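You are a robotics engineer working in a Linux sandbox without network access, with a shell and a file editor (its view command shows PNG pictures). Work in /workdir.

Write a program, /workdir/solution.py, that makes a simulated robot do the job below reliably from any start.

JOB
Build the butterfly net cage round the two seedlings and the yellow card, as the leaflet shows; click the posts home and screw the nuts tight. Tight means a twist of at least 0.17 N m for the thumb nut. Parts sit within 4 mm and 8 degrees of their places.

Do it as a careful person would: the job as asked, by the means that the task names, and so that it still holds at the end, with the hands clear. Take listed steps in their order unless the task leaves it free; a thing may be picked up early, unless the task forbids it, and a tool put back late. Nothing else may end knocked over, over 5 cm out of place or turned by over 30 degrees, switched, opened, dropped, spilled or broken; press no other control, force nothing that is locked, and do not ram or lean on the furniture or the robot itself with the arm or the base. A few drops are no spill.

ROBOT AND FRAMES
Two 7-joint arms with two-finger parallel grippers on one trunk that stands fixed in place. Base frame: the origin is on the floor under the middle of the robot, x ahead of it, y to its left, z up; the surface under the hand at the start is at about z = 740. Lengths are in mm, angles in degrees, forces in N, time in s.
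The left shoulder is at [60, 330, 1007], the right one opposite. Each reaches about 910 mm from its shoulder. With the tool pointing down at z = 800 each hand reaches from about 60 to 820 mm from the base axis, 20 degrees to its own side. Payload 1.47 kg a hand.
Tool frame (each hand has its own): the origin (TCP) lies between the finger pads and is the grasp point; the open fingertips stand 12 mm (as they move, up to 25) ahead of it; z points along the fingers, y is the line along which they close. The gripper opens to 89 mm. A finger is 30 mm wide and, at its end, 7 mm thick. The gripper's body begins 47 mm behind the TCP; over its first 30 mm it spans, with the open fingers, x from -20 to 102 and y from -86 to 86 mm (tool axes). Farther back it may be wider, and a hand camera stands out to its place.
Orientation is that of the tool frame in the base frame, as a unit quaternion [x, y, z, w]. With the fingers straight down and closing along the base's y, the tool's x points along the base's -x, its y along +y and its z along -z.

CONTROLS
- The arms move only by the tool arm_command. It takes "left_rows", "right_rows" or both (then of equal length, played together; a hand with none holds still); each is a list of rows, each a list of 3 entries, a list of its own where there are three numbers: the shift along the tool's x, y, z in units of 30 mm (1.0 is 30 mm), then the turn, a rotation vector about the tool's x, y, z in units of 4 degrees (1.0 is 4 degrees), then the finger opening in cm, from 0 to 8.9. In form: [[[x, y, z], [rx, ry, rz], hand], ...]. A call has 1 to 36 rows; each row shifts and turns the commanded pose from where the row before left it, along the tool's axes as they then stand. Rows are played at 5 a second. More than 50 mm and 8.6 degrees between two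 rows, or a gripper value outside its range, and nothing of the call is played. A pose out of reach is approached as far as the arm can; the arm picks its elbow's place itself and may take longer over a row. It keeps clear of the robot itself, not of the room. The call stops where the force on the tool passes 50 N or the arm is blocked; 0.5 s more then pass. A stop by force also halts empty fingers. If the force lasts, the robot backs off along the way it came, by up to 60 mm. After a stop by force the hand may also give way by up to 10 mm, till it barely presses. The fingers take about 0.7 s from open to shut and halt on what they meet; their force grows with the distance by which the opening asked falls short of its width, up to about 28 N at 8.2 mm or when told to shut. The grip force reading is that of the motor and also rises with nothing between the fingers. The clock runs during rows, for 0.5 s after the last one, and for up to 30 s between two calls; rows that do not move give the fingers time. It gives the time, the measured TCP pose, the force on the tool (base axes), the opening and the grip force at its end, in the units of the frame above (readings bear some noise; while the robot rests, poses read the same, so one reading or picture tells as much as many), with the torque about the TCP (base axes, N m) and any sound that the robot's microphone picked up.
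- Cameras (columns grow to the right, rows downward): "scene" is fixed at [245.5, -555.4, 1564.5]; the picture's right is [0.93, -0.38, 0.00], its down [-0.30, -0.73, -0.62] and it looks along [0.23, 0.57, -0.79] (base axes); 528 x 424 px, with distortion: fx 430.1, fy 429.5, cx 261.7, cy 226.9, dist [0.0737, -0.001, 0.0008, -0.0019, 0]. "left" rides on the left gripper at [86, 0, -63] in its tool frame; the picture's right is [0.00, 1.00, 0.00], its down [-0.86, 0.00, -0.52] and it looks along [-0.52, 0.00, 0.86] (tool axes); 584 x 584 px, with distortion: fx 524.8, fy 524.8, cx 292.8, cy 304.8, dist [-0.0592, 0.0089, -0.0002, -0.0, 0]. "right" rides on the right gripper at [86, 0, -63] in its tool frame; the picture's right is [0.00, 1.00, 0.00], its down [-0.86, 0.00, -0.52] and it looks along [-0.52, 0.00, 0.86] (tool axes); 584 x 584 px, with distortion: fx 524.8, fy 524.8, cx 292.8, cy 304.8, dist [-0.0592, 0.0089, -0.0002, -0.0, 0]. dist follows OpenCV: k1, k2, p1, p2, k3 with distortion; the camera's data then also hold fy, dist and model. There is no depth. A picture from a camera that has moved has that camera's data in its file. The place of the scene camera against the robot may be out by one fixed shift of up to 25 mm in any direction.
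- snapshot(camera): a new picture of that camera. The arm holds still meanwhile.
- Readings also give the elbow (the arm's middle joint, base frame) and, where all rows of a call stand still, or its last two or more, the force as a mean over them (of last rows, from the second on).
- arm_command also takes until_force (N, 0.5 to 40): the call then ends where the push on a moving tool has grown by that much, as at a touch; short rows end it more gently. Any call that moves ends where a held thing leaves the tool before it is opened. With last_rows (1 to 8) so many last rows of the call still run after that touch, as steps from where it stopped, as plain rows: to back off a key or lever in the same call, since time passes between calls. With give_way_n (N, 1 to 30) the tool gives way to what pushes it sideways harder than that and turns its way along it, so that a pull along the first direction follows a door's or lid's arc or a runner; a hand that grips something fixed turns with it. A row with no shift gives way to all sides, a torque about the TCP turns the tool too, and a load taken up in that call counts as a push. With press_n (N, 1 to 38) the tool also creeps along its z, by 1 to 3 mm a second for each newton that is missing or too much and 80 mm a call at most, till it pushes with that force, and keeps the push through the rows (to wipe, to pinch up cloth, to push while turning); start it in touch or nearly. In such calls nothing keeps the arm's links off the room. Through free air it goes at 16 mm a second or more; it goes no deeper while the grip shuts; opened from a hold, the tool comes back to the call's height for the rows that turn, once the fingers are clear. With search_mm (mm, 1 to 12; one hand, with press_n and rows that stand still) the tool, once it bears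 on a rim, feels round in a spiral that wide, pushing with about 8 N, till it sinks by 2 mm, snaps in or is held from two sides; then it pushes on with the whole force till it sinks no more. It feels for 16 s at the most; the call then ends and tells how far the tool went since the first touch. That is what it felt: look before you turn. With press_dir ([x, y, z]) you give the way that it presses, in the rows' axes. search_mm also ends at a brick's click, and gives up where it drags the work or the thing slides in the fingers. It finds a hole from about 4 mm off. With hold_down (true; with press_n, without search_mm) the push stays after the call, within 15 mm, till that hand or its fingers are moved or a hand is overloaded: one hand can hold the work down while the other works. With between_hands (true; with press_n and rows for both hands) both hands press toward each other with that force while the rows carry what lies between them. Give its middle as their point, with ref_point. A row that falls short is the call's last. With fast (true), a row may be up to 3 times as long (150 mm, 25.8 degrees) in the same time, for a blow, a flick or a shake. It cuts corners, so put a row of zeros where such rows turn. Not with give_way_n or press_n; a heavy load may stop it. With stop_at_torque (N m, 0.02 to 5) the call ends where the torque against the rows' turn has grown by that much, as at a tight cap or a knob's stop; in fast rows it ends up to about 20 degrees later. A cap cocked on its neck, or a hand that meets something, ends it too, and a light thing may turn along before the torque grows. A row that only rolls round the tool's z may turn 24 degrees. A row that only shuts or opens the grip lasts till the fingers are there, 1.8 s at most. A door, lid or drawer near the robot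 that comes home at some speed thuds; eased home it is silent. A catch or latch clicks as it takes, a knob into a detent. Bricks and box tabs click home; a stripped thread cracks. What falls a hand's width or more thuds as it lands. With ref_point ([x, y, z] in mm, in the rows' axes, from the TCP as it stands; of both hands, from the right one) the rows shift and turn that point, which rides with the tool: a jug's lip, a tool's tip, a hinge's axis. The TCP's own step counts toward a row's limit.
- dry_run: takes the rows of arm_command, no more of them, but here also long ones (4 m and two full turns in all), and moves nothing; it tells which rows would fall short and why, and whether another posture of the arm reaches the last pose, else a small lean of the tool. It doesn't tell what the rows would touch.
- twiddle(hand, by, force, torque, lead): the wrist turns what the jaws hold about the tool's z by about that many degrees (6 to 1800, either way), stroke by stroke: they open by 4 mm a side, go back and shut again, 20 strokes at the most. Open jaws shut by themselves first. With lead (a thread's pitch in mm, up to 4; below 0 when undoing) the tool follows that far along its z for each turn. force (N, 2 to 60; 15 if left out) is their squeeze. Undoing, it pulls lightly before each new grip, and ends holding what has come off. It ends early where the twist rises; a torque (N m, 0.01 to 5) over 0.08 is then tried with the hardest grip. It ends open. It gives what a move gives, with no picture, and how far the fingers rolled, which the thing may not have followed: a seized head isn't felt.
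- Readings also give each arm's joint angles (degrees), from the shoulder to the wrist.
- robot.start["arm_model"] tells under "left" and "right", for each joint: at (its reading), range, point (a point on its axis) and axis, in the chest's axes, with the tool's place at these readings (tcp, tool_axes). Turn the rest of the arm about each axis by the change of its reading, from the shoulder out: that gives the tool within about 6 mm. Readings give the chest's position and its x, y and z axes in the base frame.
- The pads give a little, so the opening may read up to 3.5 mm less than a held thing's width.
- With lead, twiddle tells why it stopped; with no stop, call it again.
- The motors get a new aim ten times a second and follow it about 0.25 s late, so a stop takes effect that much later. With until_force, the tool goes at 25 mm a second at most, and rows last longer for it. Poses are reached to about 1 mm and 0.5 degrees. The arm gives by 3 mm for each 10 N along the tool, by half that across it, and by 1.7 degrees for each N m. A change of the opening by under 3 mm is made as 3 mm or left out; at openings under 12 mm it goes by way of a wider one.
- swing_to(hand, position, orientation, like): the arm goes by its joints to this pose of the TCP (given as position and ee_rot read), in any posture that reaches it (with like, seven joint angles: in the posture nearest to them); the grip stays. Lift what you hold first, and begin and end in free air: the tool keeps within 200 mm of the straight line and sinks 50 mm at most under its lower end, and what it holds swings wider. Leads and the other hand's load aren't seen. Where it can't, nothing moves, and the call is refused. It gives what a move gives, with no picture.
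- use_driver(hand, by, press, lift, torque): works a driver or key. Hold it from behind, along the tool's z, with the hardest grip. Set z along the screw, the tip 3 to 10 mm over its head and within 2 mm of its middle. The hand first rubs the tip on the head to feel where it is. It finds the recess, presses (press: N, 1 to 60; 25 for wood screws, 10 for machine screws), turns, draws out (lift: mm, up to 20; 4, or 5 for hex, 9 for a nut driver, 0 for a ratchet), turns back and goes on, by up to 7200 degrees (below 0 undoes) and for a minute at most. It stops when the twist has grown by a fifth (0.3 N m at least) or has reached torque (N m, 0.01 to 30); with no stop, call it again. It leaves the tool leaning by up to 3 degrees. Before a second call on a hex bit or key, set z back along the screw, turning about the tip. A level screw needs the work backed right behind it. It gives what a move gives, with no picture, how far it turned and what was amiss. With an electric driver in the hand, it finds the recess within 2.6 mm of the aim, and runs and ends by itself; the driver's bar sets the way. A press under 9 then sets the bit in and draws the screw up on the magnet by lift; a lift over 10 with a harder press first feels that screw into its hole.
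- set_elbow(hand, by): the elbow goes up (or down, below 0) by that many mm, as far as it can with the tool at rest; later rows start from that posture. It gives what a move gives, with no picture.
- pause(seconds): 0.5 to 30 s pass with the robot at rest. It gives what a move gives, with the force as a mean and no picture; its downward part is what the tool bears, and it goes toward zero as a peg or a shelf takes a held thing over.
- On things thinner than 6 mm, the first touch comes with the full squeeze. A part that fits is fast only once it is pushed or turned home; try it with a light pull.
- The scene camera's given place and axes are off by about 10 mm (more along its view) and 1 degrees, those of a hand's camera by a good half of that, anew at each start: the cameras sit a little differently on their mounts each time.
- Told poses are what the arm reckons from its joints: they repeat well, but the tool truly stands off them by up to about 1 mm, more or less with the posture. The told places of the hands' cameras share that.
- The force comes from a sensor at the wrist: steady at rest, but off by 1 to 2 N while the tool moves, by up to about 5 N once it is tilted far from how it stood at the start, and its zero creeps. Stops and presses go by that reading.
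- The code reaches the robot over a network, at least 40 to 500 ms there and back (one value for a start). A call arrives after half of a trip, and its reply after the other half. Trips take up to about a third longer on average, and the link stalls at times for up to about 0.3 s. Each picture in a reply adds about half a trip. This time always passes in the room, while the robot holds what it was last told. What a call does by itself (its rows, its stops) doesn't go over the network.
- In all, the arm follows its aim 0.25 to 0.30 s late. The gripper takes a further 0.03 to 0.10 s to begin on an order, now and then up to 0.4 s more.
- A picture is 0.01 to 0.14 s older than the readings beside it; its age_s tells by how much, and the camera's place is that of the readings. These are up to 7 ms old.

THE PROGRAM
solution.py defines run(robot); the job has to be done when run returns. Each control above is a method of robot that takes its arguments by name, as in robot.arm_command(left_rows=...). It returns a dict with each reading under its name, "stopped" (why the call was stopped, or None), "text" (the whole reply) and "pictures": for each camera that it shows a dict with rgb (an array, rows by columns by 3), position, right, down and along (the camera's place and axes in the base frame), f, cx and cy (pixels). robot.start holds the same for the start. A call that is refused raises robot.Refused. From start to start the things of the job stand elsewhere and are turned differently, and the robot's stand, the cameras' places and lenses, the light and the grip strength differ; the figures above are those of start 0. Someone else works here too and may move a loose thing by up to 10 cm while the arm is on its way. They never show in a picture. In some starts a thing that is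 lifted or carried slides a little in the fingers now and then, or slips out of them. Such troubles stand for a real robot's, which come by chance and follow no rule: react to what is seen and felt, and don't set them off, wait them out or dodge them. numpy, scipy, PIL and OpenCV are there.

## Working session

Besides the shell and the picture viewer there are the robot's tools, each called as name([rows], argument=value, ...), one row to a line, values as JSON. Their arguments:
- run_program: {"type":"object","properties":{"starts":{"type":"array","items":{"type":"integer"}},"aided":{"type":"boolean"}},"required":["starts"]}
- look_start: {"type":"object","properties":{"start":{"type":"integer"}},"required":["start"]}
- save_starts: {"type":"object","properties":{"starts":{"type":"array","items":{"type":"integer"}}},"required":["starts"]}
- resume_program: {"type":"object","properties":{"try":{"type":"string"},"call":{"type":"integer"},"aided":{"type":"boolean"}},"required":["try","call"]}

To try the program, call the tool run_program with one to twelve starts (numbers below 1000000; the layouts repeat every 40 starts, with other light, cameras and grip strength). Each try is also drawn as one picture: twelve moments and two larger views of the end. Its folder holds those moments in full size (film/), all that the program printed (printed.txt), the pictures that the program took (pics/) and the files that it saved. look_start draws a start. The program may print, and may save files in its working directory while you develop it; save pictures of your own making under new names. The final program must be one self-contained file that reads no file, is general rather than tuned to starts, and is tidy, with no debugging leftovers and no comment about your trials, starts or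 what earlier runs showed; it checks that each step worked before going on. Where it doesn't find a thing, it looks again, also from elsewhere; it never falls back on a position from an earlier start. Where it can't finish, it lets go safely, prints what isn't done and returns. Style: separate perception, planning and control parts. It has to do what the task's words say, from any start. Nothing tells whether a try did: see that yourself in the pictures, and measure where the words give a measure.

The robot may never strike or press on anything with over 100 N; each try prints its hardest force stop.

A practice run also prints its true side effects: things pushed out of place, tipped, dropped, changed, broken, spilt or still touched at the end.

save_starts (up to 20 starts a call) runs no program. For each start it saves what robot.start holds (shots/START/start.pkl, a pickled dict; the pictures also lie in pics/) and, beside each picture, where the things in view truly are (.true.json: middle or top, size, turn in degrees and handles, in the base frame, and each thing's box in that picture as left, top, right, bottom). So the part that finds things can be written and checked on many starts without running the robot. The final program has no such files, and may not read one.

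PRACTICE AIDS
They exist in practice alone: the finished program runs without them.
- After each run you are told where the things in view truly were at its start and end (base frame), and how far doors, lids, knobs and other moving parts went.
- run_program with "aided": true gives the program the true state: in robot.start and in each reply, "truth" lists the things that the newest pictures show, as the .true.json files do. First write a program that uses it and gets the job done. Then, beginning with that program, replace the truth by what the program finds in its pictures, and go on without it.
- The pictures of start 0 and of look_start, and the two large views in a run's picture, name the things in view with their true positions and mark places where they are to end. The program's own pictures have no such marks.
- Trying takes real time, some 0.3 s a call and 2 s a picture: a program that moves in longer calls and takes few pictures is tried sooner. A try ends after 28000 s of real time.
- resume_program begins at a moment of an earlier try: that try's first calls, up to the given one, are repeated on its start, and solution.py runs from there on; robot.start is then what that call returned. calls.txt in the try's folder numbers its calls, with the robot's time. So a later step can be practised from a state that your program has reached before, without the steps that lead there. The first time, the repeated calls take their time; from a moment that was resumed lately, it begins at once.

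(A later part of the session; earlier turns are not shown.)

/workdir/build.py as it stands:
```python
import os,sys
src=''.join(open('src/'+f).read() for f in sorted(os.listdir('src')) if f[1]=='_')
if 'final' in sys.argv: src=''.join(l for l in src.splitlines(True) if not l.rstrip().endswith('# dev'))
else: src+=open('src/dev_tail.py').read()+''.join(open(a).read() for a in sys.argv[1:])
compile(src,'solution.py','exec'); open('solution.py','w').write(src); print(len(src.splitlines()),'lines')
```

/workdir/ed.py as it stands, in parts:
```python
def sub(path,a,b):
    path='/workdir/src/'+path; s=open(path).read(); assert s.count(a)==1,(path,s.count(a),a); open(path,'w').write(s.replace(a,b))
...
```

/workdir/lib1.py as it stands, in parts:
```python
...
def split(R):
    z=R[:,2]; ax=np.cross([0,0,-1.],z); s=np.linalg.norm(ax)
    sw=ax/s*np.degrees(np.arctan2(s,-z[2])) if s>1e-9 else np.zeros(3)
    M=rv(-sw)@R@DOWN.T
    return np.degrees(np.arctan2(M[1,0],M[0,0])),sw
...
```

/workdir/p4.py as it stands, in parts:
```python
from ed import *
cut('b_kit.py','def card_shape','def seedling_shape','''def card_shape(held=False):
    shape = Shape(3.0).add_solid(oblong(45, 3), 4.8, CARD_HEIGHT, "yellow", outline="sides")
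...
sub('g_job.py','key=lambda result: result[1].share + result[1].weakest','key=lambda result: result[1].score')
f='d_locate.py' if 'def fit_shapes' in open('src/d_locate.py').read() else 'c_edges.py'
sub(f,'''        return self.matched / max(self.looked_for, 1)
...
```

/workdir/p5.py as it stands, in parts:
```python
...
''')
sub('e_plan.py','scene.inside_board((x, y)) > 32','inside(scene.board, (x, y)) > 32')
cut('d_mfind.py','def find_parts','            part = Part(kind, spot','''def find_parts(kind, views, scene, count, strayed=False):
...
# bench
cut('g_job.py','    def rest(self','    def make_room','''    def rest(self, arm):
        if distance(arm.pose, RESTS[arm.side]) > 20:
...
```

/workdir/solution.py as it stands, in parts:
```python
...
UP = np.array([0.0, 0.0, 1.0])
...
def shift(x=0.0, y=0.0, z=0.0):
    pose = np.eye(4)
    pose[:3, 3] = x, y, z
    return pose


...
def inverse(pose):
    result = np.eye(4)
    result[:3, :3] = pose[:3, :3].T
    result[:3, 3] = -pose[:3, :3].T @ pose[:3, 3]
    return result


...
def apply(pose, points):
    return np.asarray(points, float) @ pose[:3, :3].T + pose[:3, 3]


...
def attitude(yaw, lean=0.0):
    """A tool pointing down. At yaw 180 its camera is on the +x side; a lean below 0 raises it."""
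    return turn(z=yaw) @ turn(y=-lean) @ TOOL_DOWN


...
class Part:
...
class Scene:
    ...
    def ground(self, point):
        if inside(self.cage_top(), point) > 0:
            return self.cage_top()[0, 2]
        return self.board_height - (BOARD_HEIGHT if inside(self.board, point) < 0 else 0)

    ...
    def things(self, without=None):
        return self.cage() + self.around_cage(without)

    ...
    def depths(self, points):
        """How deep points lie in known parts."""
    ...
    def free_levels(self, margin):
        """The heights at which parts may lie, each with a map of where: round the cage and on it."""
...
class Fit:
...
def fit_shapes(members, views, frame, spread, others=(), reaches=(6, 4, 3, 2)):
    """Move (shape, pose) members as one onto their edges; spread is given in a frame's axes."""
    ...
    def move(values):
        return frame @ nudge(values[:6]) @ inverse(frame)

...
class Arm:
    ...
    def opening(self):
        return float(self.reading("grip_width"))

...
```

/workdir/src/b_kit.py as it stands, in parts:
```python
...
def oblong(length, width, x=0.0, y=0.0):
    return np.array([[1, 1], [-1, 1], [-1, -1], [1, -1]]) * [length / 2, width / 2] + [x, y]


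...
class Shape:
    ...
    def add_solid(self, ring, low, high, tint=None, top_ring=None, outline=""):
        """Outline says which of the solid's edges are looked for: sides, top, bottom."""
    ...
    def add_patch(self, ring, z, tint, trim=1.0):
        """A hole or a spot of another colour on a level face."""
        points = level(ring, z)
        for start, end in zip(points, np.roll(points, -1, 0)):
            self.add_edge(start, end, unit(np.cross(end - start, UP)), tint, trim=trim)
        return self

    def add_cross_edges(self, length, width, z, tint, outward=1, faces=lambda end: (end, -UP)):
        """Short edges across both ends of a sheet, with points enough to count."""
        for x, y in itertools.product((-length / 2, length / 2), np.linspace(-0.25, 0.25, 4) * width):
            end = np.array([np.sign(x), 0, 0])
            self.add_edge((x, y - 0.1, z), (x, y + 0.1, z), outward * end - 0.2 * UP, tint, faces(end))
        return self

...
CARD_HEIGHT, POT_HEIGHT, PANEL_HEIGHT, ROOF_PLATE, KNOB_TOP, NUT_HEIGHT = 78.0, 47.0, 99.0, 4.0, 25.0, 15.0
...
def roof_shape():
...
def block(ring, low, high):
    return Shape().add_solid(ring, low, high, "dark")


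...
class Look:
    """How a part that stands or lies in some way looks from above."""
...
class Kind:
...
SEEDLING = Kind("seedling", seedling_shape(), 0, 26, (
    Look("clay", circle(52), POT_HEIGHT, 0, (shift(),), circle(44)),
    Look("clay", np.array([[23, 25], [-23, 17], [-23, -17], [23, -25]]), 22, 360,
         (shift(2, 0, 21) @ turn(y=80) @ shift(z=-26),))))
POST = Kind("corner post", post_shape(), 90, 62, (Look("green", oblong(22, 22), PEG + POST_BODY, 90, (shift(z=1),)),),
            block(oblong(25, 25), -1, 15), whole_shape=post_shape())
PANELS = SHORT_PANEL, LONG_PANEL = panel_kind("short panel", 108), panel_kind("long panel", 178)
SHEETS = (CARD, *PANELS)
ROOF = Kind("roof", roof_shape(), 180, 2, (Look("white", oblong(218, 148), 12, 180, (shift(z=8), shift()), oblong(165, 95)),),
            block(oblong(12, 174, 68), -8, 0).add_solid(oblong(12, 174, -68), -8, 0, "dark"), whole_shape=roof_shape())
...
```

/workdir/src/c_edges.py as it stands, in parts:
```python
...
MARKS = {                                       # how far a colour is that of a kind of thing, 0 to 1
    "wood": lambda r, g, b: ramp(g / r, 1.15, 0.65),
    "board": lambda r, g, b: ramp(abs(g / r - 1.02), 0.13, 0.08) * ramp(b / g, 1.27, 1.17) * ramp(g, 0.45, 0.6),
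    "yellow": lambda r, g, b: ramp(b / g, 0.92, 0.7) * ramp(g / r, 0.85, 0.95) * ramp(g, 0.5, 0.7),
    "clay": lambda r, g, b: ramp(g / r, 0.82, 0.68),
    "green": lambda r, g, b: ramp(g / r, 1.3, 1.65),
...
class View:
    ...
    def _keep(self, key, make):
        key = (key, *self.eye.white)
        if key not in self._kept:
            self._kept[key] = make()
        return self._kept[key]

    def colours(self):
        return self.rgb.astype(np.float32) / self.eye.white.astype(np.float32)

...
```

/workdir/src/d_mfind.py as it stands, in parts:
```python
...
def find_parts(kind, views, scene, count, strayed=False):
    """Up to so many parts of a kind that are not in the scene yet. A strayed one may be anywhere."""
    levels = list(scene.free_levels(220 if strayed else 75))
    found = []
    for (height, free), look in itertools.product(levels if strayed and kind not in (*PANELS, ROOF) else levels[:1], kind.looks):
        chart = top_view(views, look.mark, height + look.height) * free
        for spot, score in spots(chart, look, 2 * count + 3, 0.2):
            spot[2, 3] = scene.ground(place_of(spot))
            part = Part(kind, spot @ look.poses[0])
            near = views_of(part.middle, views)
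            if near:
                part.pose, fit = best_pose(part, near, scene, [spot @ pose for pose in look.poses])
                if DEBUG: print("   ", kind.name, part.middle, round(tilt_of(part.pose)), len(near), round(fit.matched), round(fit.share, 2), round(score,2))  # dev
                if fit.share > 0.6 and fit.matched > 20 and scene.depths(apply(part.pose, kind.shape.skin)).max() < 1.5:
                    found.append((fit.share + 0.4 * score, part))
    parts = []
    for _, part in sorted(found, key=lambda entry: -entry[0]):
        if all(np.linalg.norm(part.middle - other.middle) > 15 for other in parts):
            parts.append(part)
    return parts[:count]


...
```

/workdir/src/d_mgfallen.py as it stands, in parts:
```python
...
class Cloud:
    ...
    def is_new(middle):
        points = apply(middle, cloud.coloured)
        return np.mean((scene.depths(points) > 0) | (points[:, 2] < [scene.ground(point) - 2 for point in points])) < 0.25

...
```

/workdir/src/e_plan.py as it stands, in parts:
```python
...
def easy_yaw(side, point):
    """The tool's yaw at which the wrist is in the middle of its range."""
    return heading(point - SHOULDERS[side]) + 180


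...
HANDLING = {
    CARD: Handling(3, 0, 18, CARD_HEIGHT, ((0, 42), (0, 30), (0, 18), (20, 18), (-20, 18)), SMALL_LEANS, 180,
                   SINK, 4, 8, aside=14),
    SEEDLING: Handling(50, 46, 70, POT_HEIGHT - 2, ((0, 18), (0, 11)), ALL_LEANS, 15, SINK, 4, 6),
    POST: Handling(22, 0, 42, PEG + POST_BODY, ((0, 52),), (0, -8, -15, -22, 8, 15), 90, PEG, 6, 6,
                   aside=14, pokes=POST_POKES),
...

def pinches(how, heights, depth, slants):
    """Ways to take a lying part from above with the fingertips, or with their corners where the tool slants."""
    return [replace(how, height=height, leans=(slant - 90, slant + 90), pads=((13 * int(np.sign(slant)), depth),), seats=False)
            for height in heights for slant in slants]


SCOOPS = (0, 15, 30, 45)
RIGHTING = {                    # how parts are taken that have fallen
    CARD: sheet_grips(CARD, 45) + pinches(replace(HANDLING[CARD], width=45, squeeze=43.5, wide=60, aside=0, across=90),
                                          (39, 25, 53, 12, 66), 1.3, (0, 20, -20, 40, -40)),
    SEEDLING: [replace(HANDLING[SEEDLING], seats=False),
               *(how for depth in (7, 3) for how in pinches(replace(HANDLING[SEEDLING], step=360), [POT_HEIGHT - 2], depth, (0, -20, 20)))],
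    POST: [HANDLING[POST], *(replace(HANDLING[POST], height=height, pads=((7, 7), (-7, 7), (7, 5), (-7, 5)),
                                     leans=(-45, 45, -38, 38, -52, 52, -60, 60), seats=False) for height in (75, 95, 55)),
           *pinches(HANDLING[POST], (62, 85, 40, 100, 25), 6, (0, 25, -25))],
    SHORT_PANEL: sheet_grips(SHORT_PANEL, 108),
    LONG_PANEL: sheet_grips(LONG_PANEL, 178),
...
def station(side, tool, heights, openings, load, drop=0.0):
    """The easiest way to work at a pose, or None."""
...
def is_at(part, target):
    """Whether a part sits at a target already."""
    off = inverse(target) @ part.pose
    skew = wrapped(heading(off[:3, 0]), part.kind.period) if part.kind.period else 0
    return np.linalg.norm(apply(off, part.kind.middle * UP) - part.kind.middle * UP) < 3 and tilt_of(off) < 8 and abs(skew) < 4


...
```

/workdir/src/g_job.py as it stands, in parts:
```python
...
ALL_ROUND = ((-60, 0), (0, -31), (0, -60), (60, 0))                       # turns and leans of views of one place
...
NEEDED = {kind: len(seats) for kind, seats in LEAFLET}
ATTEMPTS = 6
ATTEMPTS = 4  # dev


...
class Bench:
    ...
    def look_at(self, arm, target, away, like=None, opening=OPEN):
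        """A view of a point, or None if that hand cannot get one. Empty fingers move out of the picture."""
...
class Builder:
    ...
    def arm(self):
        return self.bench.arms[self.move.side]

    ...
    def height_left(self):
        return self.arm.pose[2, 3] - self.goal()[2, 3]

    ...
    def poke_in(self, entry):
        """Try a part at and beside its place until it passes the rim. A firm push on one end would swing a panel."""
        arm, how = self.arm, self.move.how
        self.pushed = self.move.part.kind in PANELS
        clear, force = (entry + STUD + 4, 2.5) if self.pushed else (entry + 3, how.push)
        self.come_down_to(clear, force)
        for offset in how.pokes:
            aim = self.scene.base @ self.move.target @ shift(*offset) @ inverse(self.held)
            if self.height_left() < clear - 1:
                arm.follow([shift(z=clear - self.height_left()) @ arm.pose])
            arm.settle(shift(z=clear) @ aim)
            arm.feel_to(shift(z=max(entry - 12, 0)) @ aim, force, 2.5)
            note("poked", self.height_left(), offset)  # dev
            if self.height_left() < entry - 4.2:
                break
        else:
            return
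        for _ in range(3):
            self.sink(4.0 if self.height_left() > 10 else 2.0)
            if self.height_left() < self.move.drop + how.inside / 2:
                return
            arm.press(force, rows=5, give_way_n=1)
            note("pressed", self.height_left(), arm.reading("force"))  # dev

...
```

```bash
cd /workdir && grep -E "take thumb|MISHAP|MOVED|gripped 2[34]|found thumb|left the tool|reply.*force|reply.*thud|drag" runs/053_start267/log.txt | cut -c1-170 | tail -50; grep -E "gauged|stroke" runs/053_start281/log.txt | cut -c1-200 | head -50
```

```text
#84 t112 found thumb nut [384.4 229.2 758.4] 0
#84 t112 found thumb nut [404.8 430.2 758.4] 0
#84 t112 found thumb nut [387.2 178.  758.4] 0
#84 t112 found thumb nut [406.8 526.  751.5] 90
#248 t408 take thumb nut left 7.30 [414.3 538.9 769.8] -120.34 [-33.   19.3   0. ] 9.50 6.50 0.00 25 0.01
#259 t425 MOVED a thumb nut has to be taken in another way
#260 t425 take thumb nut left 9.30 [413.9 537.8 769.8] -120.10 [-33.   19.1   0. ] 9.50 6.50 0.00 25 0.01
#287 t471 gripped 23.20 [0.1 0.4 0.2] [0.  0.  0.1] [-37.  34.  -1. 106.  14.  77.  14.]
#290 t478    reply arm_command None stopped in row 27 (left hand): the held thing left the tool; the commanded pose is now the measured one
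#290 t478 MISHAP the left arm did not get there: stopped in row 27 (left hand): the held thing left the tool; the commanded pose is now the measured one
#312 t506 found thumb nut [372.5  83.5 756. ] 11
#314 t515 take thumb nut right 0.20 [374.5  85.3 777.8] -138.82 [ 7.5 -8.6  0. ] 9.50 6.50 0.00 25 0.01
#324 t541 MOVED a thumb nut has to be taken in another way
#326 t567 take thumb nut left 10.10 [370.   76.5 778.3] 71.30 [ 41.3 -14.4   0. ] 9.50 6.50 0.00 25 89.99
#336 t584 MOVED a thumb nut has to be taken in another way
#347 t632 drag left [25.  0.  0.] 141.61 [ 0. -0.  0.]
#353 t675 dragged [24.7 -1.4  1.8] [-1.7 -0.3  4.9]
#374 t701 found thumb nut [395.3  73.4 756.2] 176
#375 t701 take thumb nut left 6.60 [394.7  85.3 776.2] 90.22 [-56.3  -1.6   0. ] 9.50 6.50 0.00 25 89.99
#400 t775 gripped 24.50 [-0.9  0.  13.3] [0.  0.7 1.1] [-40.  69.  54. 165.  -7. -64. -71.]
#403 t782    reply arm_command None stopped in row 17 (left hand): the held thing left the tool; the commanded pose is now the measured one
#403 t782 MISHAP the left arm did not get there: stopped in row 17 (left hand): the held thing left the tool; the commanded pose is now the measured one
#429 t822 found thumb nut [452.2  80.  758.4] 0
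#477 t910    reply arm_command snap stopped in row 20 (left hand): the force on the tool changed by as much as was asked; the commanded pose now lies on the row's line, a
#521 t978    reply arm_command snap stopped in row 18 (left hand): the force on the tool changed by as much as was asked; the commanded pose now lies on the row's line, a
#555 t1021    reply arm_command None stopped in row 6 (left hand): the held thing left the tool; the commanded pose is now the measured one
#555 t1021 MISHAP the left arm did not get there: stopped in row 6 (left hand): the held thing left the tool; the commanded pose is now the measured one
#616 t1122    reply arm_command snap stopped in row 16 (left hand): the force on the tool changed by as much as was asked; the commanded pose now lies on the row's line, 
#657 t1188    reply arm_command snap stopped in row 18 (right hand): the force on the tool passed its limit at 63 N (the readings are from after the stop); the commanded 
#852 t1529 gripped 24.80 [ 0.4  0.4 -0.1] [-0.  -0.3 -0.3] [  4.  33.  -7. 103.   6.  44. -21.]
#872 t1557 take thumb nut left -0.30 [404.8 430.2 777.6] -162.00 [ 0. -0.  0.]
#889 t1600 MISHAP the thumb nut is not in the fingers
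#892 t1606 take thumb nut left -0.30 [410.  428.8 777.6] 180.00 [ 0. -0.  0.]
#928 t1672 found thumb nut [472.2 449.7 758.4] 0
#928 t1672 MOVED a thumb nut is not where it was
#929 t1672 take thumb nut left -0.30 [472.2 449.7 777.6] -162.00 [ 0. -0.  0.]
#950 t1719 gripped 24.50 [ 0.7  0.4 -0.7] [-0.   0.5 -0.1] [-18.  12.   1. 137.  -0.  30.   2.]
#1062 t1946 take thumb nut left -0.10 [387.2 178.  777.6] 126.00 [ 0. -0.  0.]
#1077 t1985 gripped 24.80 [ 0.6  0.  -0.5] [ 0.1  0.6 -0. ] [  9.   3.  15. 151.  -2.  26. -28.]
#1200 t2225 take thumb nut left -0.10 [384.4 229.2 777.6] 162.00 [ 0. -0.  0.]
#1216 t2260 gripped 23.20 [ 0.5  0.2 -0.8] [-0.1 -0.1 -0.1] [  4.  -0.  14. 155.   0.  25.  35.]
#1326 t2491 take thumb nut right 1.40 [444.6  74.5 778.2] -144.00 [ 26.5 -36.4   0. ]
#1341 t2520 gripped 23.20 [-1.5  0.8  1.5] [-0.2 -0.1  0.3] [105.  47. -53. 135.  -3. -19.  58.]
#690 t1037 gauged [-1. -0. -1. -1. -1. -1. -2. -1.  0. -1. -1. -1.]
#694 t1048 stroke 144.25 -1 [0.3 0.4 2.4] 23.10 []
#703 t1065 stroke 143.93 -2 [-0.1  0.3 -0.1] 23.70 []
#712 t1082 stroke 144.00 -1 [ 0.6  0.8 -0.2] 24.40 []
#717 t1093 stroke 144.00 -1 [-1.2  1.6  2.4] 24.70 []
#721 t1103 stroke 144.41 -1 [-1.   2.5  0.2] 24.40 []
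#726 t1114 stroke 144.41 -1 [-0.8  3.1  0.5] 23.70 []
#731 t1127 stroke 144.25 -1 [ 1.7  2.5 -0.3] 23.10 []
#735 t1140 stroke 143.84 -1 [0.2 2.9 1.9] 24.40 []
#739 t1152 stroke 144.00 -1 [0.6 3.1 1.4] 24.70 []
#748 t1168 stroke 143.59 0 [ 0.2  0.5 -0.5] 24.70 [ 7. 10. 14.]
#757 t1180 stroke 29.30 -1 [-1.5  1.4  2.3] 23.90 [ 7. 10. 14. 17. 20. 24. 27. 24.]
#827 t1284 gauged [-1. -2. -2.  0. -0. -1. -1. -1.  0. -3. -1.  2.]
#830 t1292 stroke 108.07 1 [-1.  -1.9  0.1] 24.70 []
#834 t1300 stroke 107.95 2 [ 0.9 -2.1  2. ] 23.10 []
#838 t1308 stroke 108.05 0 [ 1.5 -1.1  2.2] 24.70 []
#842 t1317 stroke 107.90 1 [-1.2  0.9 -0.3] 23.90 []
#847 t1327 stroke 107.88 -1 [-1.7 -2.6  1.7] 24.40 []
#855 t1340 stroke 108.18 1 [ 1.5 -2.6 -0.6] 24.70 []
#859 t1348 stroke 107.90 1 [ 2.4 -1.3  1.5] 23.10 []
#863 t1356 stroke 107.73 1 [-2.8 -0.2  0.8] 24.70 []
#868 t1366 stroke 107.93 -1 [-2.  -2.3  0.3] 23.90 []
#877 t1380 stroke 108.11 0 [ 0.2 -1.6  0.2] 23.90 []
#885 t1394 stroke 107.84 1 [-0.4  0.6 -0.5] 24.70 []
#889 t1402 stroke 107.95 1 [-1.6 -1.6 -0.4] 23.10 []
#894 t1413 stroke 108.10 0 [-2.3 -2.4  1.6] 24.70 []
#903 t1425 stroke 68.13 1 [-0.7 -3.3 -0.4] 23.90 [15. 22. 24. 24. 32.]
#967 t1521 gauged [ 0. -0. -1.  0. -1. -0. -0. -0. -1. -0. -1. -0.]
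#971 t1533 stroke 144.01 -1 [-2.6 -0.4  0.1] 23.10 []
#976 t1545 stroke 143.75 0 [1.2 3.7 1. ] 23.10 []
#980 t1558 stroke 143.75 0 [1.1 3.2 0.6] 24.40 []
#985 t1572 stroke 143.75 -1 [-1.4  2.7  2.5] 24.70 []
#989 t1584 stroke 143.85 -1 [-1.4  3.1  0.5] 24.70 []
#994 t1595 stroke 144.17 -1 [ 0.8  1.  -0.3] 23.90 []
#1003 t1613 stroke 144.01 0 [-0.7  0.1  0.1] 23.10 []
#1007 t1625 stroke 144.01 -1 [ 0.4  0.3 -0.2] 23.90 []
#1016 t1642 stroke 143.75 -1 [-0.8  2.2 -0.2] 24.70 []
#1024 t1659 stroke 140.98 0 [ 0.1  0.  -0.3] 24.70 [ 7.  9.  5. 14.]
#1036 t1674 stroke 35.24 0 [ 0.1  0.  -0.2] 24.70 [ 7.  9.  5. 14. 17. 14. 20. 24. 25. 24.]
#1109 t1785 gauged [ 1. -1. -0. -0. -0.  2. -0.  1. -1.  1.  1. -0.]
#1114 t1798 stroke 144.25 0 [-1.   0.2  0.6] 24.70 []
#1123 t1816 stroke 143.92 1 [-0.6  3.6  0.8] 24.70 []
#1127 t1827 stroke 144.03 -1 [-0.4  0.5  0.8] 23.70 []
#1136 t1845 stroke 143.92 0 [-0.7  0.2  3.6] 23.10 []
#1142 t1858 stroke 144.25 0 [-0.3  0.5  1. ] 24.40 []
#1147 t1869 stroke 144.03 0 [-0.9  1.9  0.7] 24.70 []
#1151 t1879 stroke 144.14 1 [-1.   0.3  0.9] 24.70 []
#1159 t1893 stroke 143.92 0 [-0.6  0.9  0.6] 23.70 []
#1163 t1906 stroke 144.14 -1 [0.1 1.6 0.5] 23.10 []
#1168 t1919 stroke 144.29 1 [-0.1  1.   3.3] 24.40 []
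```

```bash
cd /workdir && python3 build.py final && (python3 -m pyflakes solution.py 2>&1 | head); grep -nE "LAST|DEBUG|note\(|keep\(|# dev|trace_call|open\(|pickle|truth" solution.py; awk 'length>120{print FILENAME": "FNR": "length}' solution.py | wc -l; awk 'length>120' solution.py; python3 - <<'E'
import ast,re,collections
s=open('/workdir/solution.py').read(); t=ast.parse(s)
words=collections.Counter(re.findall(r'[A-Za-z_]\w*',s))
for n in ast.walk(t):
    if isinstance(n,(ast.FunctionDef,ast.ClassDef)) and words[n.name]<2: print('unused def',n.name)
    if isinstance(n,ast.Name) and isinstance(n.ctx,ast.Store) and words[n.id]<2: print('unused',n.id)
    if isinstance(n,ast.Attribute) and isinstance(n.ctx,ast.Store) and words[n.attr]<2: print('unused attr',n.attr)
    if isinstance(n,(ast.Import,ast.ImportFrom)):
        for a in n.names:
            if words[a.asname or a.name]<2: print('unused import',a.name)
for f in ast.walk(t):
    if isinstance(f,ast.FunctionDef):
        st={n.id for n in ast.walk(f) if isinstance(n,ast.Name) and isinstance(n.ctx,ast.Store)}|{a.arg for a in f.args.args}
        ld={n.id for n in ast.walk(f) if isinstance(n,ast.Name) and isinstance(n.ctx,ast.Load)}
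        u=st-ld-{'_','self','cls'}
        if u: print(f.name,u)
E
sed -n '118,170p' src/d_mfind.py; cat src/d_mgfallen.py
```

```text
2470 lines
python3.13: No module named pyflakes
607:    def _keep(self, key, make):
617:        return self._keep(TINTS[tint], lambda: TINTS[tint](*cv2.split(self.colours())))
620:        return self._keep(MARKS[mark], lambda: MARKS[mark](*cv2.split(cv2.GaussianBlur(self.colours(), (3, 3), 0.6) + 0.01)))
20
        return self.add_cross_edges(length, width, z, tint, faces=lambda end: (UP, -UP)).add_patch(oblong(length, width), z, tint)
ROOF = Kind("roof", roof_shape(), 180, 2, (Look("white", oblong(218, 148), 12, 180, (shift(z=8), shift()), oblong(165, 95)),),
        return self._keep(MARKS[mark], lambda: MARKS[mark](*cv2.split(cv2.GaussianBlur(self.colours(), (3, 3), 0.6) + 0.01)))
    for (height, free), look in itertools.product(levels if strayed and kind not in (*PANELS, ROOF) else levels[:1], kind.looks):
            values = np.pad(ndimage.gaussian_filter(ndimage.maximum_filter(self.values, grow), 0.7)[1:-1, 1:-1, 1:-1], 1)
    fit = fit_shapes([(kind.whole_shape, guess)], views, middle, [6, 6, 6, 8, 8, 8], scene.things(without), (8, 5, 3, 2, 2))
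        return np.mean((scene.depths(points) > 0) | (points[:, 2] < [scene.ground(point) - 2 for point in points])) < 0.25
    return Part(kind, middle @ shift(z=-kind.middle)) if fit.share > 0.62 and fit.matched > 70 and is_new(middle) else None
    top = replace(HANDLING[kind], leans=(0, -20, 20, -40, 40), offsets=tuple(np.array([0, 1, -1, 2, -2]) * (length / 2 - 2) / 2))
    sides = [replace(top, height=top.height - below, offsets=(end * length / 2,), leans=(-45 * end, -60 * end, -75 * end))
    return [replace(how, pads=((0, depth),), scoop=scoop, wide=max(18, round(7 + (depth * np.sin(angle) + 6) / np.cos(angle))))
    return [replace(how, height=height, leans=(slant - 90, slant + 90), pads=((13 * int(np.sign(slant)), depth),), seats=False)
               *(how for depth in (7, 3) for how in pinches(replace(HANDLING[SEEDLING], step=360), [POT_HEIGHT - 2], depth, (0, -20, 20)))],
                                     leans=(-45, 45, -38, 38, -52, 52, -60, 60), seats=False) for height in (75, 95, 55)),
            first.cost += cost + 0.03 * how.scoop + 0.1 * max(0, HANDLING[part.kind].depth - how.depth) * (part.kind in SHEETS)
            for yaw, half, spread in ((0, 115, 30), (90, 80, 60), (180, 115, 30), (270, 80, 60)) for along in (0, spread, -spread)]
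    return np.linalg.norm(apply(off, part.kind.middle * UP) - part.kind.middle * UP) < 3 and tilt_of(off) < 8 and abs(skew) < 4
        stations = [station(side, scene.base @ seat @ grasp, heights, how.openings, np.zeros((1, 3))) for grasp in grasps]
        views = [self.look_at(arm, target, 400, attitude(easy_yaw(arm.side, target) + by, lean)) for by, lean in ALL_ROUND]
            self.move = replace(self.move, target=inverse(self.scene.base) @ self.move.pick @ inverse(self.move.grasp), drop=0.0)
def find_board(views, base):
    """The corners of the top of the board that the base stands on."""
    z = base[2, 3] - BASE_HEIGHT
    chart = cv2.morphologyEx(np.uint8(top_view(views, "board", z) > 0.45), cv2.MORPH_OPEN, disc(6))
    paint(chart, apply(base, level(oblong(250, 180), 0)), 1)
    labels = cv2.connectedComponents(chart)[1]
    column, row = np.int32(cells(place_of(base)))
    points = np.argwhere(labels == labels[row, column])[:, ::-1]
    return level(cv2.boxPoints(cv2.minAreaRect(np.float32(points))) * CELL + MAP_CORNER, z)


def mount_by_fingers(view):
    """The nudge of a camera on its hand that puts the half-open fingers where a view shows them."""
    outline, told = finger_outline(view.opening), view.eye.told_mount
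    trace, tries = Trace(view, outline, inverse(told)), []
    for z in range(-27, 28, 3):
        offsets = grid(22, 22, 0, 0.5) + z * UP
        contrast = trace.contrast(view.pixels(apply(inverse(told), trace.points)[:, None, :] - offsets), 3)
        tries.append(adjust([(view, outline, [])], lambda values: [inverse(told @ nudge(values))],
                            [10, 10, 20, 0, 0, 1], [*offsets[contrast.argmax()], 0, 0, 0], (8, 6, 4, 3)))
    return max(tries, key=lambda result: np.sum(np.abs(result[2]) < 1))[0]


def calibrate(views, table_height):
    """Find a camera's true place on its hand from views of the base; the first shows half-open fingers.

    Returns the base's pose, or None if the fingers' and the base's edges agree on no place.
    """
    def seen_at(values):
        mount, moved = eye.told_mount @ nudge(values[:6]), base @ nudge(values[6:12])
        cameras = [view.tool @ nudge(error) @ mount for view, error in zip(views, values[12:].reshape(-1, 6))]
        return [inverse(mount)] + [inverse(camera) @ moved for camera in cameras]

    eye, rough = views[0].eye, mount_by_fingers(views[0])
    eye.mount = eye.told_mount @ nudge(rough)
    pairs = [(views[0], finger_outline(views[0].opening), [])]
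    pairs += [(view, BASE.shape, [(hand_shape(round(view.opening)), inverse(eye.mount))]) for view in views]
    spread = [10, 10, 20, 1, 1, 1, 10, 10, 10, 0.05, 0.05, 3] + [0.7, 0.7, 0.7, 0.05, 0.05, 0.05] * len(views)
    for base in (find_base(view, table_height) for view in views):
        if base is not None:
            start = np.concatenate([rough, np.zeros(len(spread) - 6)])
            values, traces, misses = adjust(pairs, seen_at, spread, start, (20, 14, 9, 6, 4, 3, 2))
            fingers, *others = np.split(np.abs(misses) < 1, np.cumsum([len(trace.points) for trace in traces])[:-1])
            LAST.update(shares=(np.mean(fingers), min(map(np.mean, others))))  # dev
            if np.mean(fingers) > 0.8 and min(map(np.mean, others)) > 0.55:
                eye.mount = eye.told_mount @ nudge(values[:6])
                return base @ nudge(values[6:12])
    eye.mount = eye.told_mount
    return None


VOXEL, SEARCH_BOX = 3.0, np.array([240.0, 240.0, 90.0])         # half the size of the space that is searched
LOOK_ALIKES = {                                                 # turns that hardly change where a part's colour is
    CARD: [shift(), turn(y=180)],
    POST: [turn(y=flip) @ turn(z=roll) for flip in (0, 180) for roll in (0, 30, 60)],
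    SHORT_PANEL: [shift(), turn(y=90)],
    LONG_PANEL: [shift()],
    ROOF: [shift()],
}


def standing_out(view, kind, scene):
    """Where a view shows narrow patches of a kind's colour. Known things and the table count less."""
    def painted(weight, points, value):
        return cv2.fillConvexPoly(weight, cv2.convexHull(np.int32(view.project(points))), value)

    tint = kind.shape.solids[0].tint
    marked = view.marked("pale" if tint == "white" else tint) * view.unhidden()
    weight = painted(np.full_like(marked, 0.5), np.vstack(np.linspace(scene.board, scene.board[[1, 2, 3, 0]], 30)), 1)
    for shape, pose in scene.things():
        for solid in shape.solids:
            if (solid.tint or "green") == tint:
                painted(weight, apply(pose, solid.corners), 0.3)
    narrow = cv2.morphologyEx(marked, cv2.MORPH_TOPHAT, np.ones((27, 27) if kind in PANELS else (91, 91)))
    return narrow * cv2.erode(weight, np.ones((5, 5)))


class Cloud:
    """Where in the space near a point a kind's colour stands out in several views."""

    def __init__(self, kind, views, scene, near):
        self.corner = np.array([*near[:2] - SEARCH_BOX[:2], scene.board_height - BOARD_HEIGHT - VOXEL])
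        self.size = np.int32(2 * SEARCH_BOX / VOXEL)
        points = np.moveaxis(np.indices(self.size, np.float32), 0, -1) * VOXEL + self.corner
        ground = blank_map()
        for top in (scene.board, scene.cage_top()):
            paint(ground, top, top[0, 2] - 1)
        self.values = np.mean([sample(standing_out(view, kind, scene), view.project(points)) for view in views], 0) ** 2
        self.values *= points[..., 2] > sample(ground, cells(points))
        self.peaks = points[self.values >= np.sort(self.values, None)[-3000]]
        edges = kind.whole_shape.edges[kind.whole_shape.tints == kind.whole_shape.solids[0].tint]
        points, outward = np.moveaxis(edges[::len(edges) // 60 + 1, [0, 2]] - [kind.middle * UP, 0 * UP], 1, 0)
        self.coloured, self.bare = points - 2 * outward, points + 5 * outward

    def mean_at(self, values, points, places, turns):
        """The mean of some values at points of the part, for many places and turns of its middle."""
        moved = np.float32(points / VOXEL) @ np.float32(turns.inv().as_matrix())
        index = np.int32(moved + np.float32((places - self.corner) / VOXEL + 0.5)[:, None])
        return values[tuple(np.moveaxis(np.clip(index, 0, self.size - 1), -1, 0))].mean(1)

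    def likely_poses(self, count):
        """Poses of the part's middle that suit the cloud: the best of many tries, improved step by step."""
        def scores():
            return (self.mean_at(values, self.coloured, places, turns)
                    - 0.6 * (grow == 1) * self.mean_at(values, self.bare, places, turns))

        def best_unlike(coarseness):
            order = np.argsort(-scores())[:5000]
            marks = np.round(np.hstack([places[order], 25 * abs(turns[order].as_matrix()[:, 2])]) / coarseness)
            return order[np.sort(np.unique(marks, axis=0, return_index=True)[1])]

        chance = np.random.default_rng(0)
        turns = Rotation.from_quat(chance.normal(size=(150000, 4)))
        places = chance.choice(self.peaks, len(turns)) - turns.apply(chance.choice(self.coloured, len(turns)))
        for grow, kept, steps in ((3, 1500, (10, 8, 8, 6, 6)), (1, 600, (8, 6, 4, 4, 3)), (1, 100, (3, 2, 2, 1, 1))):
            values = np.pad(ndimage.gaussian_filter(ndimage.maximum_filter(self.values, grow), 0.7)[1:-1, 1:-1, 1:-1], 1)
            best = best_unlike(5)[:kept]
            for step in steps:
                parents = np.repeat(best, 30)
                changes = chance.normal(0, step, (len(parents), 6)) * chance.random((len(parents), 1))
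                places = places[parents] + changes[:, :3]
                turns = Rotation.from_rotvec(np.radians(changes[:, 3:])) * turns[parents]
                best = scores().reshape(-1, 30).argmax(1) + 30 * np.arange(len(best))
            places, turns = places[best], turns[best]
        return [shift(*places[k]) @ turn(*np.degrees(turns[k].as_rotvec())) for k in best_unlike(10)[:count]]


def fit_fallen(kind, views, scene, guess, without=None):
    """Fit a part in any attitude near a guess; returns its pose and the fit."""
    middle = shift(*apply(guess, kind.middle * UP))
    fit = fit_shapes([(kind.whole_shape, guess)], views, middle, [6, 6, 6, 8, 8, 8], scene.things(without), (8, 5, 3, 2, 2))
    return fit.move @ guess, fit


def find_fallen(kind, views, scene, near):
    """A part that has come to lie anyhow near a point, or None."""
    def best_fit(middles):
        results = [fit_fallen(kind, views, scene, middle @ shift(z=-kind.middle)) for middle in middles]
        return max(((pose @ shift(z=kind.middle), fit) for pose, fit in results), key=lambda result: result[1].score)

    def is_new(middle):
        points = apply(middle, cloud.coloured)
        return np.mean((scene.depths(points) > 0) | (points[:, 2] < [scene.ground(point) - 2 for point in points])) < 0.25

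    cloud = Cloud(kind, views, scene, near)
    guesses = [pose @ turn(y=180 * (kind in (*PANELS, ROOF) and tilt_of(pose) > 90))
               for pose in cloud.likely_poses(12) if is_new(pose)]
    if not guesses:
        return None
    middle, fit = best_fit(pose @ other for pose in (best_fit(guesses)[0], guesses[0]) for other in LOOK_ALIKES[kind])
    LAST.update(fallen=fit)  # dev
    if kind in PANELS and tilt_of(middle) > 90:
        middle = middle @ turn(y=180)
    return Part(kind, middle @ shift(z=-kind.middle)) if fit.share > 0.62 and fit.matched > 70 and is_new(middle) else None
```

```bash
cd /workdir && python3 - <<'E'
from ed import *
sub('b_kit.py','''        return self.add_cross_edges(length, width, z, tint, faces=lambda end: (UP, -UP)).add_patch(oblong(length, width), z, tint)
''','''        self.add_cross_edges(length, width, z, tint, faces=lambda end: (UP, -UP))
        return self.add_patch(oblong(length, width), z, tint)
''')
sub('b_kit.py','''ROOF = Kind("roof", roof_shape(), 180, 2, (Look("white", oblong(218, 148), 12, 180, (shift(z=8), shift()), oblong(165, 95)),),
            block(oblong(12, 174, 68), -8, 0).add_solid(oblong(12, 174, -68), -8, 0, "dark"), whole_shape=roof_shape())''',
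'''ROOF = Kind("roof", roof_shape(), 180, 2,
            (Look("white", oblong(218, 148), 12, 180, (shift(z=8), shift()), oblong(165, 95)),),
            block(oblong(12, 174, 68), -8, 0).add_solid(oblong(12, 174, -68), -8, 0, "dark"), whole_shape=roof_shape())''')
sub('c_edges.py','''        return self._keep(MARKS[mark], lambda: MARKS[mark](*cv2.split(cv2.GaussianBlur(self.colours(), (3, 3), 0.6) + 0.01)))
''','''        return self._keep(MARKS[mark],
                          lambda: MARKS[mark](*cv2.split(cv2.GaussianBlur(self.colours(), (3, 3), 0.6) + 0.01)))
''')
sub('d_mfind.py','''    levels = list(scene.free_levels(220 if strayed else 75))
    found = []
    for (height, free), look in itertools.product(levels if strayed and kind not in (*PANELS, ROOF) else levels[:1], kind.looks):
''','''    around, on_cage = scene.free_levels(220 if strayed else 75)
    levels = [around, on_cage] if strayed and kind not in (*PANELS, ROOF) else [around]
    found = []
    for (height, free), look in itertools.product(levels, kind.looks):
''')
sub('d_mgfallen.py','''            values = np.pad(ndimage.gaussian_filter(ndimage.maximum_filter(self.values, grow), 0.7)[1:-1, 1:-1, 1:-1], 1)
''','''            blurred = ndimage.gaussian_filter(ndimage.maximum_filter(self.values, grow), 0.7)
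            values = np.pad(blurred[1:-1, 1:-1, 1:-1], 1)
''')
sub('d_mgfallen.py','''    fit = fit_shapes([(kind.whole_shape, guess)], views, middle, [6, 6, 6, 8, 8, 8], scene.things(without), (8, 5, 3, 2, 2))
''','''    fit = fit_shapes([(kind.whole_shape, guess)], views, middle, [6, 6, 6, 8, 8, 8], scene.things(without),
                     (8, 5, 3, 2, 2))
''')
sub('d_mgfallen.py','''        return np.mean((scene.depths(points) > 0) | (points[:, 2] < [scene.ground(point) - 2 for point in points])) < 0.25
''','''        buried = points[:, 2] < [scene.ground(point) - 2 for point in points]
        return np.mean((scene.depths(points) > 0) | buried) < 0.25
''')
sub('d_mgfallen.py','''    return Part(kind, middle @ shift(z=-kind.middle)) if fit.share > 0.62 and fit.matched > 70 and is_new(middle) else None
''','''    if fit.share > 0.62 and fit.matched > 70 and is_new(middle):
        return Part(kind, middle @ shift(z=-kind.middle))
    return None
''')
sub('e_plan.py','''    top = replace(HANDLING[kind], leans=(0, -20, 20, -40, 40), offsets=tuple(np.array([0, 1, -1, 2, -2]) * (length / 2 - 2) / 2))
    sides = [replace(top, height=top.height - below, offsets=(end * length / 2,), leans=(-45 * end, -60 * end, -75 * end))
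             for end in (1, -1) for below in (4, 16, 28, 40)]
    return [replace(how, pads=((0, depth),), scoop=scoop, wide=max(18, round(7 + (depth * np.sin(angle) + 6) / np.cos(angle))))
            for how in (top, *sides) for depth in (26, 18, 13) for scoop, angle in zip(SCOOPS, np.radians(SCOOPS))]
''','''    def opening(depth, scoop):
        return max(18, round(7 + (depth * np.sin(np.radians(scoop)) + 6) / np.cos(np.radians(scoop))))

    top = replace(HANDLING[kind], leans=(0, -20, 20, -40, 40),
                  offsets=tuple(np.array([0, 1, -1, 2, -2]) * (length / 2 - 2) / 2))
    sides = [replace(top, height=top.height - below, offsets=(end * length / 2,),
                     leans=(-45 * end, -60 * end, -75 * end)) for end in (1, -1) for below in (4, 16, 28, 40)]
    return [replace(how, pads=((0, depth),), scoop=scoop, wide=opening(depth, scoop))
            for how in (top, *sides) for depth in (26, 18, 13) for scoop in (0, 15, 30, 45)]
''')
sub('e_plan.py','''SCOOPS = (0, 15, 30, 45)
''','')
sub('e_plan.py','''def pinches(how, heights, depth, slants):''','''def pinches(how, heights, depths, slants):''')
sub('e_plan.py','''    return [replace(how, height=height, leans=(slant - 90, slant + 90), pads=((13 * int(np.sign(slant)), depth),), seats=False)
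            for height in heights for slant in slants]
''','''    return [replace(how, height=height, leans=(slant - 90, slant + 90), pads=((13 * int(np.sign(slant)), depth),),
                    seats=False) for depth in depths for height in heights for slant in slants]
''')
sub('e_plan.py','''(39, 25, 53, 12, 66), 1.3, (0,''','''(39, 25, 53, 12, 66), (1.3,), (0,''')
sub('e_plan.py','''(62, 85, 40, 100, 25), 6, (0,''','''(62, 85, 40, 100, 25), (6,), (0,''')
sub('e_plan.py','''               *(how for depth in (7, 3) for how in pinches(replace(HANDLING[SEEDLING], step=360), [POT_HEIGHT - 2], depth, (0, -20, 20)))],''',
'''               *pinches(replace(HANDLING[SEEDLING], step=360), (POT_HEIGHT - 2,), (7, 3), (0, -20, 20))],''')
sub('e_plan.py','''    POST: [HANDLING[POST], *(replace(HANDLING[POST], height=height, pads=((7, 7), (-7, 7), (7, 5), (-7, 5)),
                                     leans=(-45, 45, -38, 38, -52, 52, -60, 60), seats=False) for height in (75, 95, 55)),
''','''    POST: [HANDLING[POST],
           *(replace(HANDLING[POST], height=height, pads=((7, 7), (-7, 7), (7, 5), (-7, 5)),
                     leans=(-45, 45, -38, 38, -52, 52, -60, 60), seats=False) for height in (75, 95, 55)),
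''')
sub('e_plan.py','''            first.cost += cost + 0.03 * how.scoop + 0.1 * max(0, HANDLING[part.kind].depth - how.depth) * (part.kind in SHEETS)
''','''            shallow = max(0, HANDLING[part.kind].depth - how.depth) if part.kind in SHEETS else 0
            first.cost += cost + 0.03 * how.scoop + 0.1 * shallow
''')
sub('e_plan.py','''            for yaw, half, spread in ((0, 115, 30), (90, 80, 60), (180, 115, 30), (270, 80, 60)) for along in (0, spread, -spread)]''',
'''            for yaw, half, spread in ((0, 115, 30), (90, 80, 60), (180, 115, 30), (270, 80, 60))
            for along in (0, spread, -spread)]''')
sub('e_plan.py','''    off = inverse(target) @ part.pose
''','''    off, middle = inverse(target) @ part.pose, part.kind.middle * UP
''')
sub('e_plan.py','''np.linalg.norm(apply(off, part.kind.middle * UP) - part.kind.middle * UP) < 3''','''np.linalg.norm(apply(off, middle) - middle) < 3''')
sub('e_plan.py','''        stations = [station(side, scene.base @ seat @ grasp, heights, how.openings, np.zeros((1, 3))) for grasp in grasps]
''','''        stations = [station(side, scene.base @ seat @ grasp, heights, how.openings, np.zeros((1, 3)))
                    for grasp in grasps]
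''')
sub('g_job.py','''        views = [self.look_at(arm, target, 400, attitude(easy_yaw(arm.side, target) + by, lean)) for by, lean in ALL_ROUND]
''','''        yaw = easy_yaw(arm.side, target)
        views = [self.look_at(arm, target, 400, attitude(yaw + by, lean)) for by, lean in ALL_ROUND]
''')
sub('g_job.py','''            self.move = replace(self.move, target=inverse(self.scene.base) @ self.move.pick @ inverse(self.move.grasp), drop=0.0)
''','''            origin = inverse(self.scene.base) @ self.move.pick @ inverse(self.move.grasp)
            self.move = replace(self.move, target=origin, drop=0.0)
''')
sub('g_job.py','''ATTEMPTS = 4  # dev
''','')
sub('g_job.py','''            if self.height_left() < entry - 4.2:''','''            if self.height_left() < entry - PAST_RIM:''')
sub('g_job.py','''ATTEMPTS = 6
''','''ATTEMPTS = 6
PAST_RIM = 4.2          # further than the hand and the grip give when a part bears on a rim
''')
E
python3 build.py final; awk 'length>120' solution.py
python3 - <<'E'
import importlib.util,numpy as np,sys
def load(p,n):
    sp=importlib.util.spec_from_file_location(n,p); m=importlib.util.module_from_spec(sp); sys.modules[n]=m; sp.loader.exec_module(m); return m
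a=load('/workdir/solution.py','a'); b=load('/workdir/runs/055_start284/solution.py','b')
from dataclasses import astuple
for (k,x),(_,y) in zip(a.RIGHTING.items(),b.RIGHTING.items()): print(k.name,len(x),[astuple(i) for i in x]==[astuple(i) for i in y])
E
```

```text
2489 lines
yellow card 133 True
seedling 7 True
corner post 19 True
short panel 108 True
long panel 108 True
roof 1 True
thumb nut 1 True
```

```bash
cd /workdir; wc -l solution.py; python3 -c "import ast;ast.parse(open('solution.py').read())"; ls
```

```text
2489 solution.py
build.py
cal_all.py
cals.pkl
dd.py
dev.py
dl.py
dm.py
ed.py
f.py
fallen.pkl
kv.py
lib0.py
lib1.py
log.txt
mkres.py
mont.py
o.txt
o1.txt
o2.txt
p1.py
p2.py
p3.py
p4.py
p5.py
pics
pl.py
reach.py
runs
seg.py
shots
sm.py
sol_049.py
solution.py
src
src_bak1
src_bak2
src_bak3
src_bak4
src_bak5
src_bak6
src_bak7
start0
t1.py
t10.py
t11.py
t12.py
t13.py
t14.py
t15.py
t16.py
t17.py
t18.py
t19.py
t2.py
t20.py
t21.py
t22.py
t23.py
t24.py
t25.py
t26.py
t27.py
t28.py
t29.py
t3.py
t30.py
t31.py
t32.py
t33.py
t34.py
t35.py
t36.py
t37.py
t38.py
t39.py
t4.py
t40.py
t41.py
t42.py
t43.py
t44.py
t45.py
t46.py
t47.py
t48.py
t49.py
t5.py
t50.py
t51.py
t52.py
t53.py
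t54.py
t55.py
t56.py
t57.py
t58.py
t59.py
t6.py
t60.py
t61.py
t62.py
t63.py
t64.py
t65.py
t66.py
t67.py
t68.py
t69.py
t7.py
t8.py
t9.py
tab.py
tab2.py
ts.py
v
v.png
x1.py
x_b1.py
x_b2.py
x_b3.py
x_b4.py
x_cfg.py
x_data.py
x_drop.py
x_e1.py
x_e2.py
x_hook.py
x_near.py
x_shallow.py
x_tw.py
x_tw2.py
```

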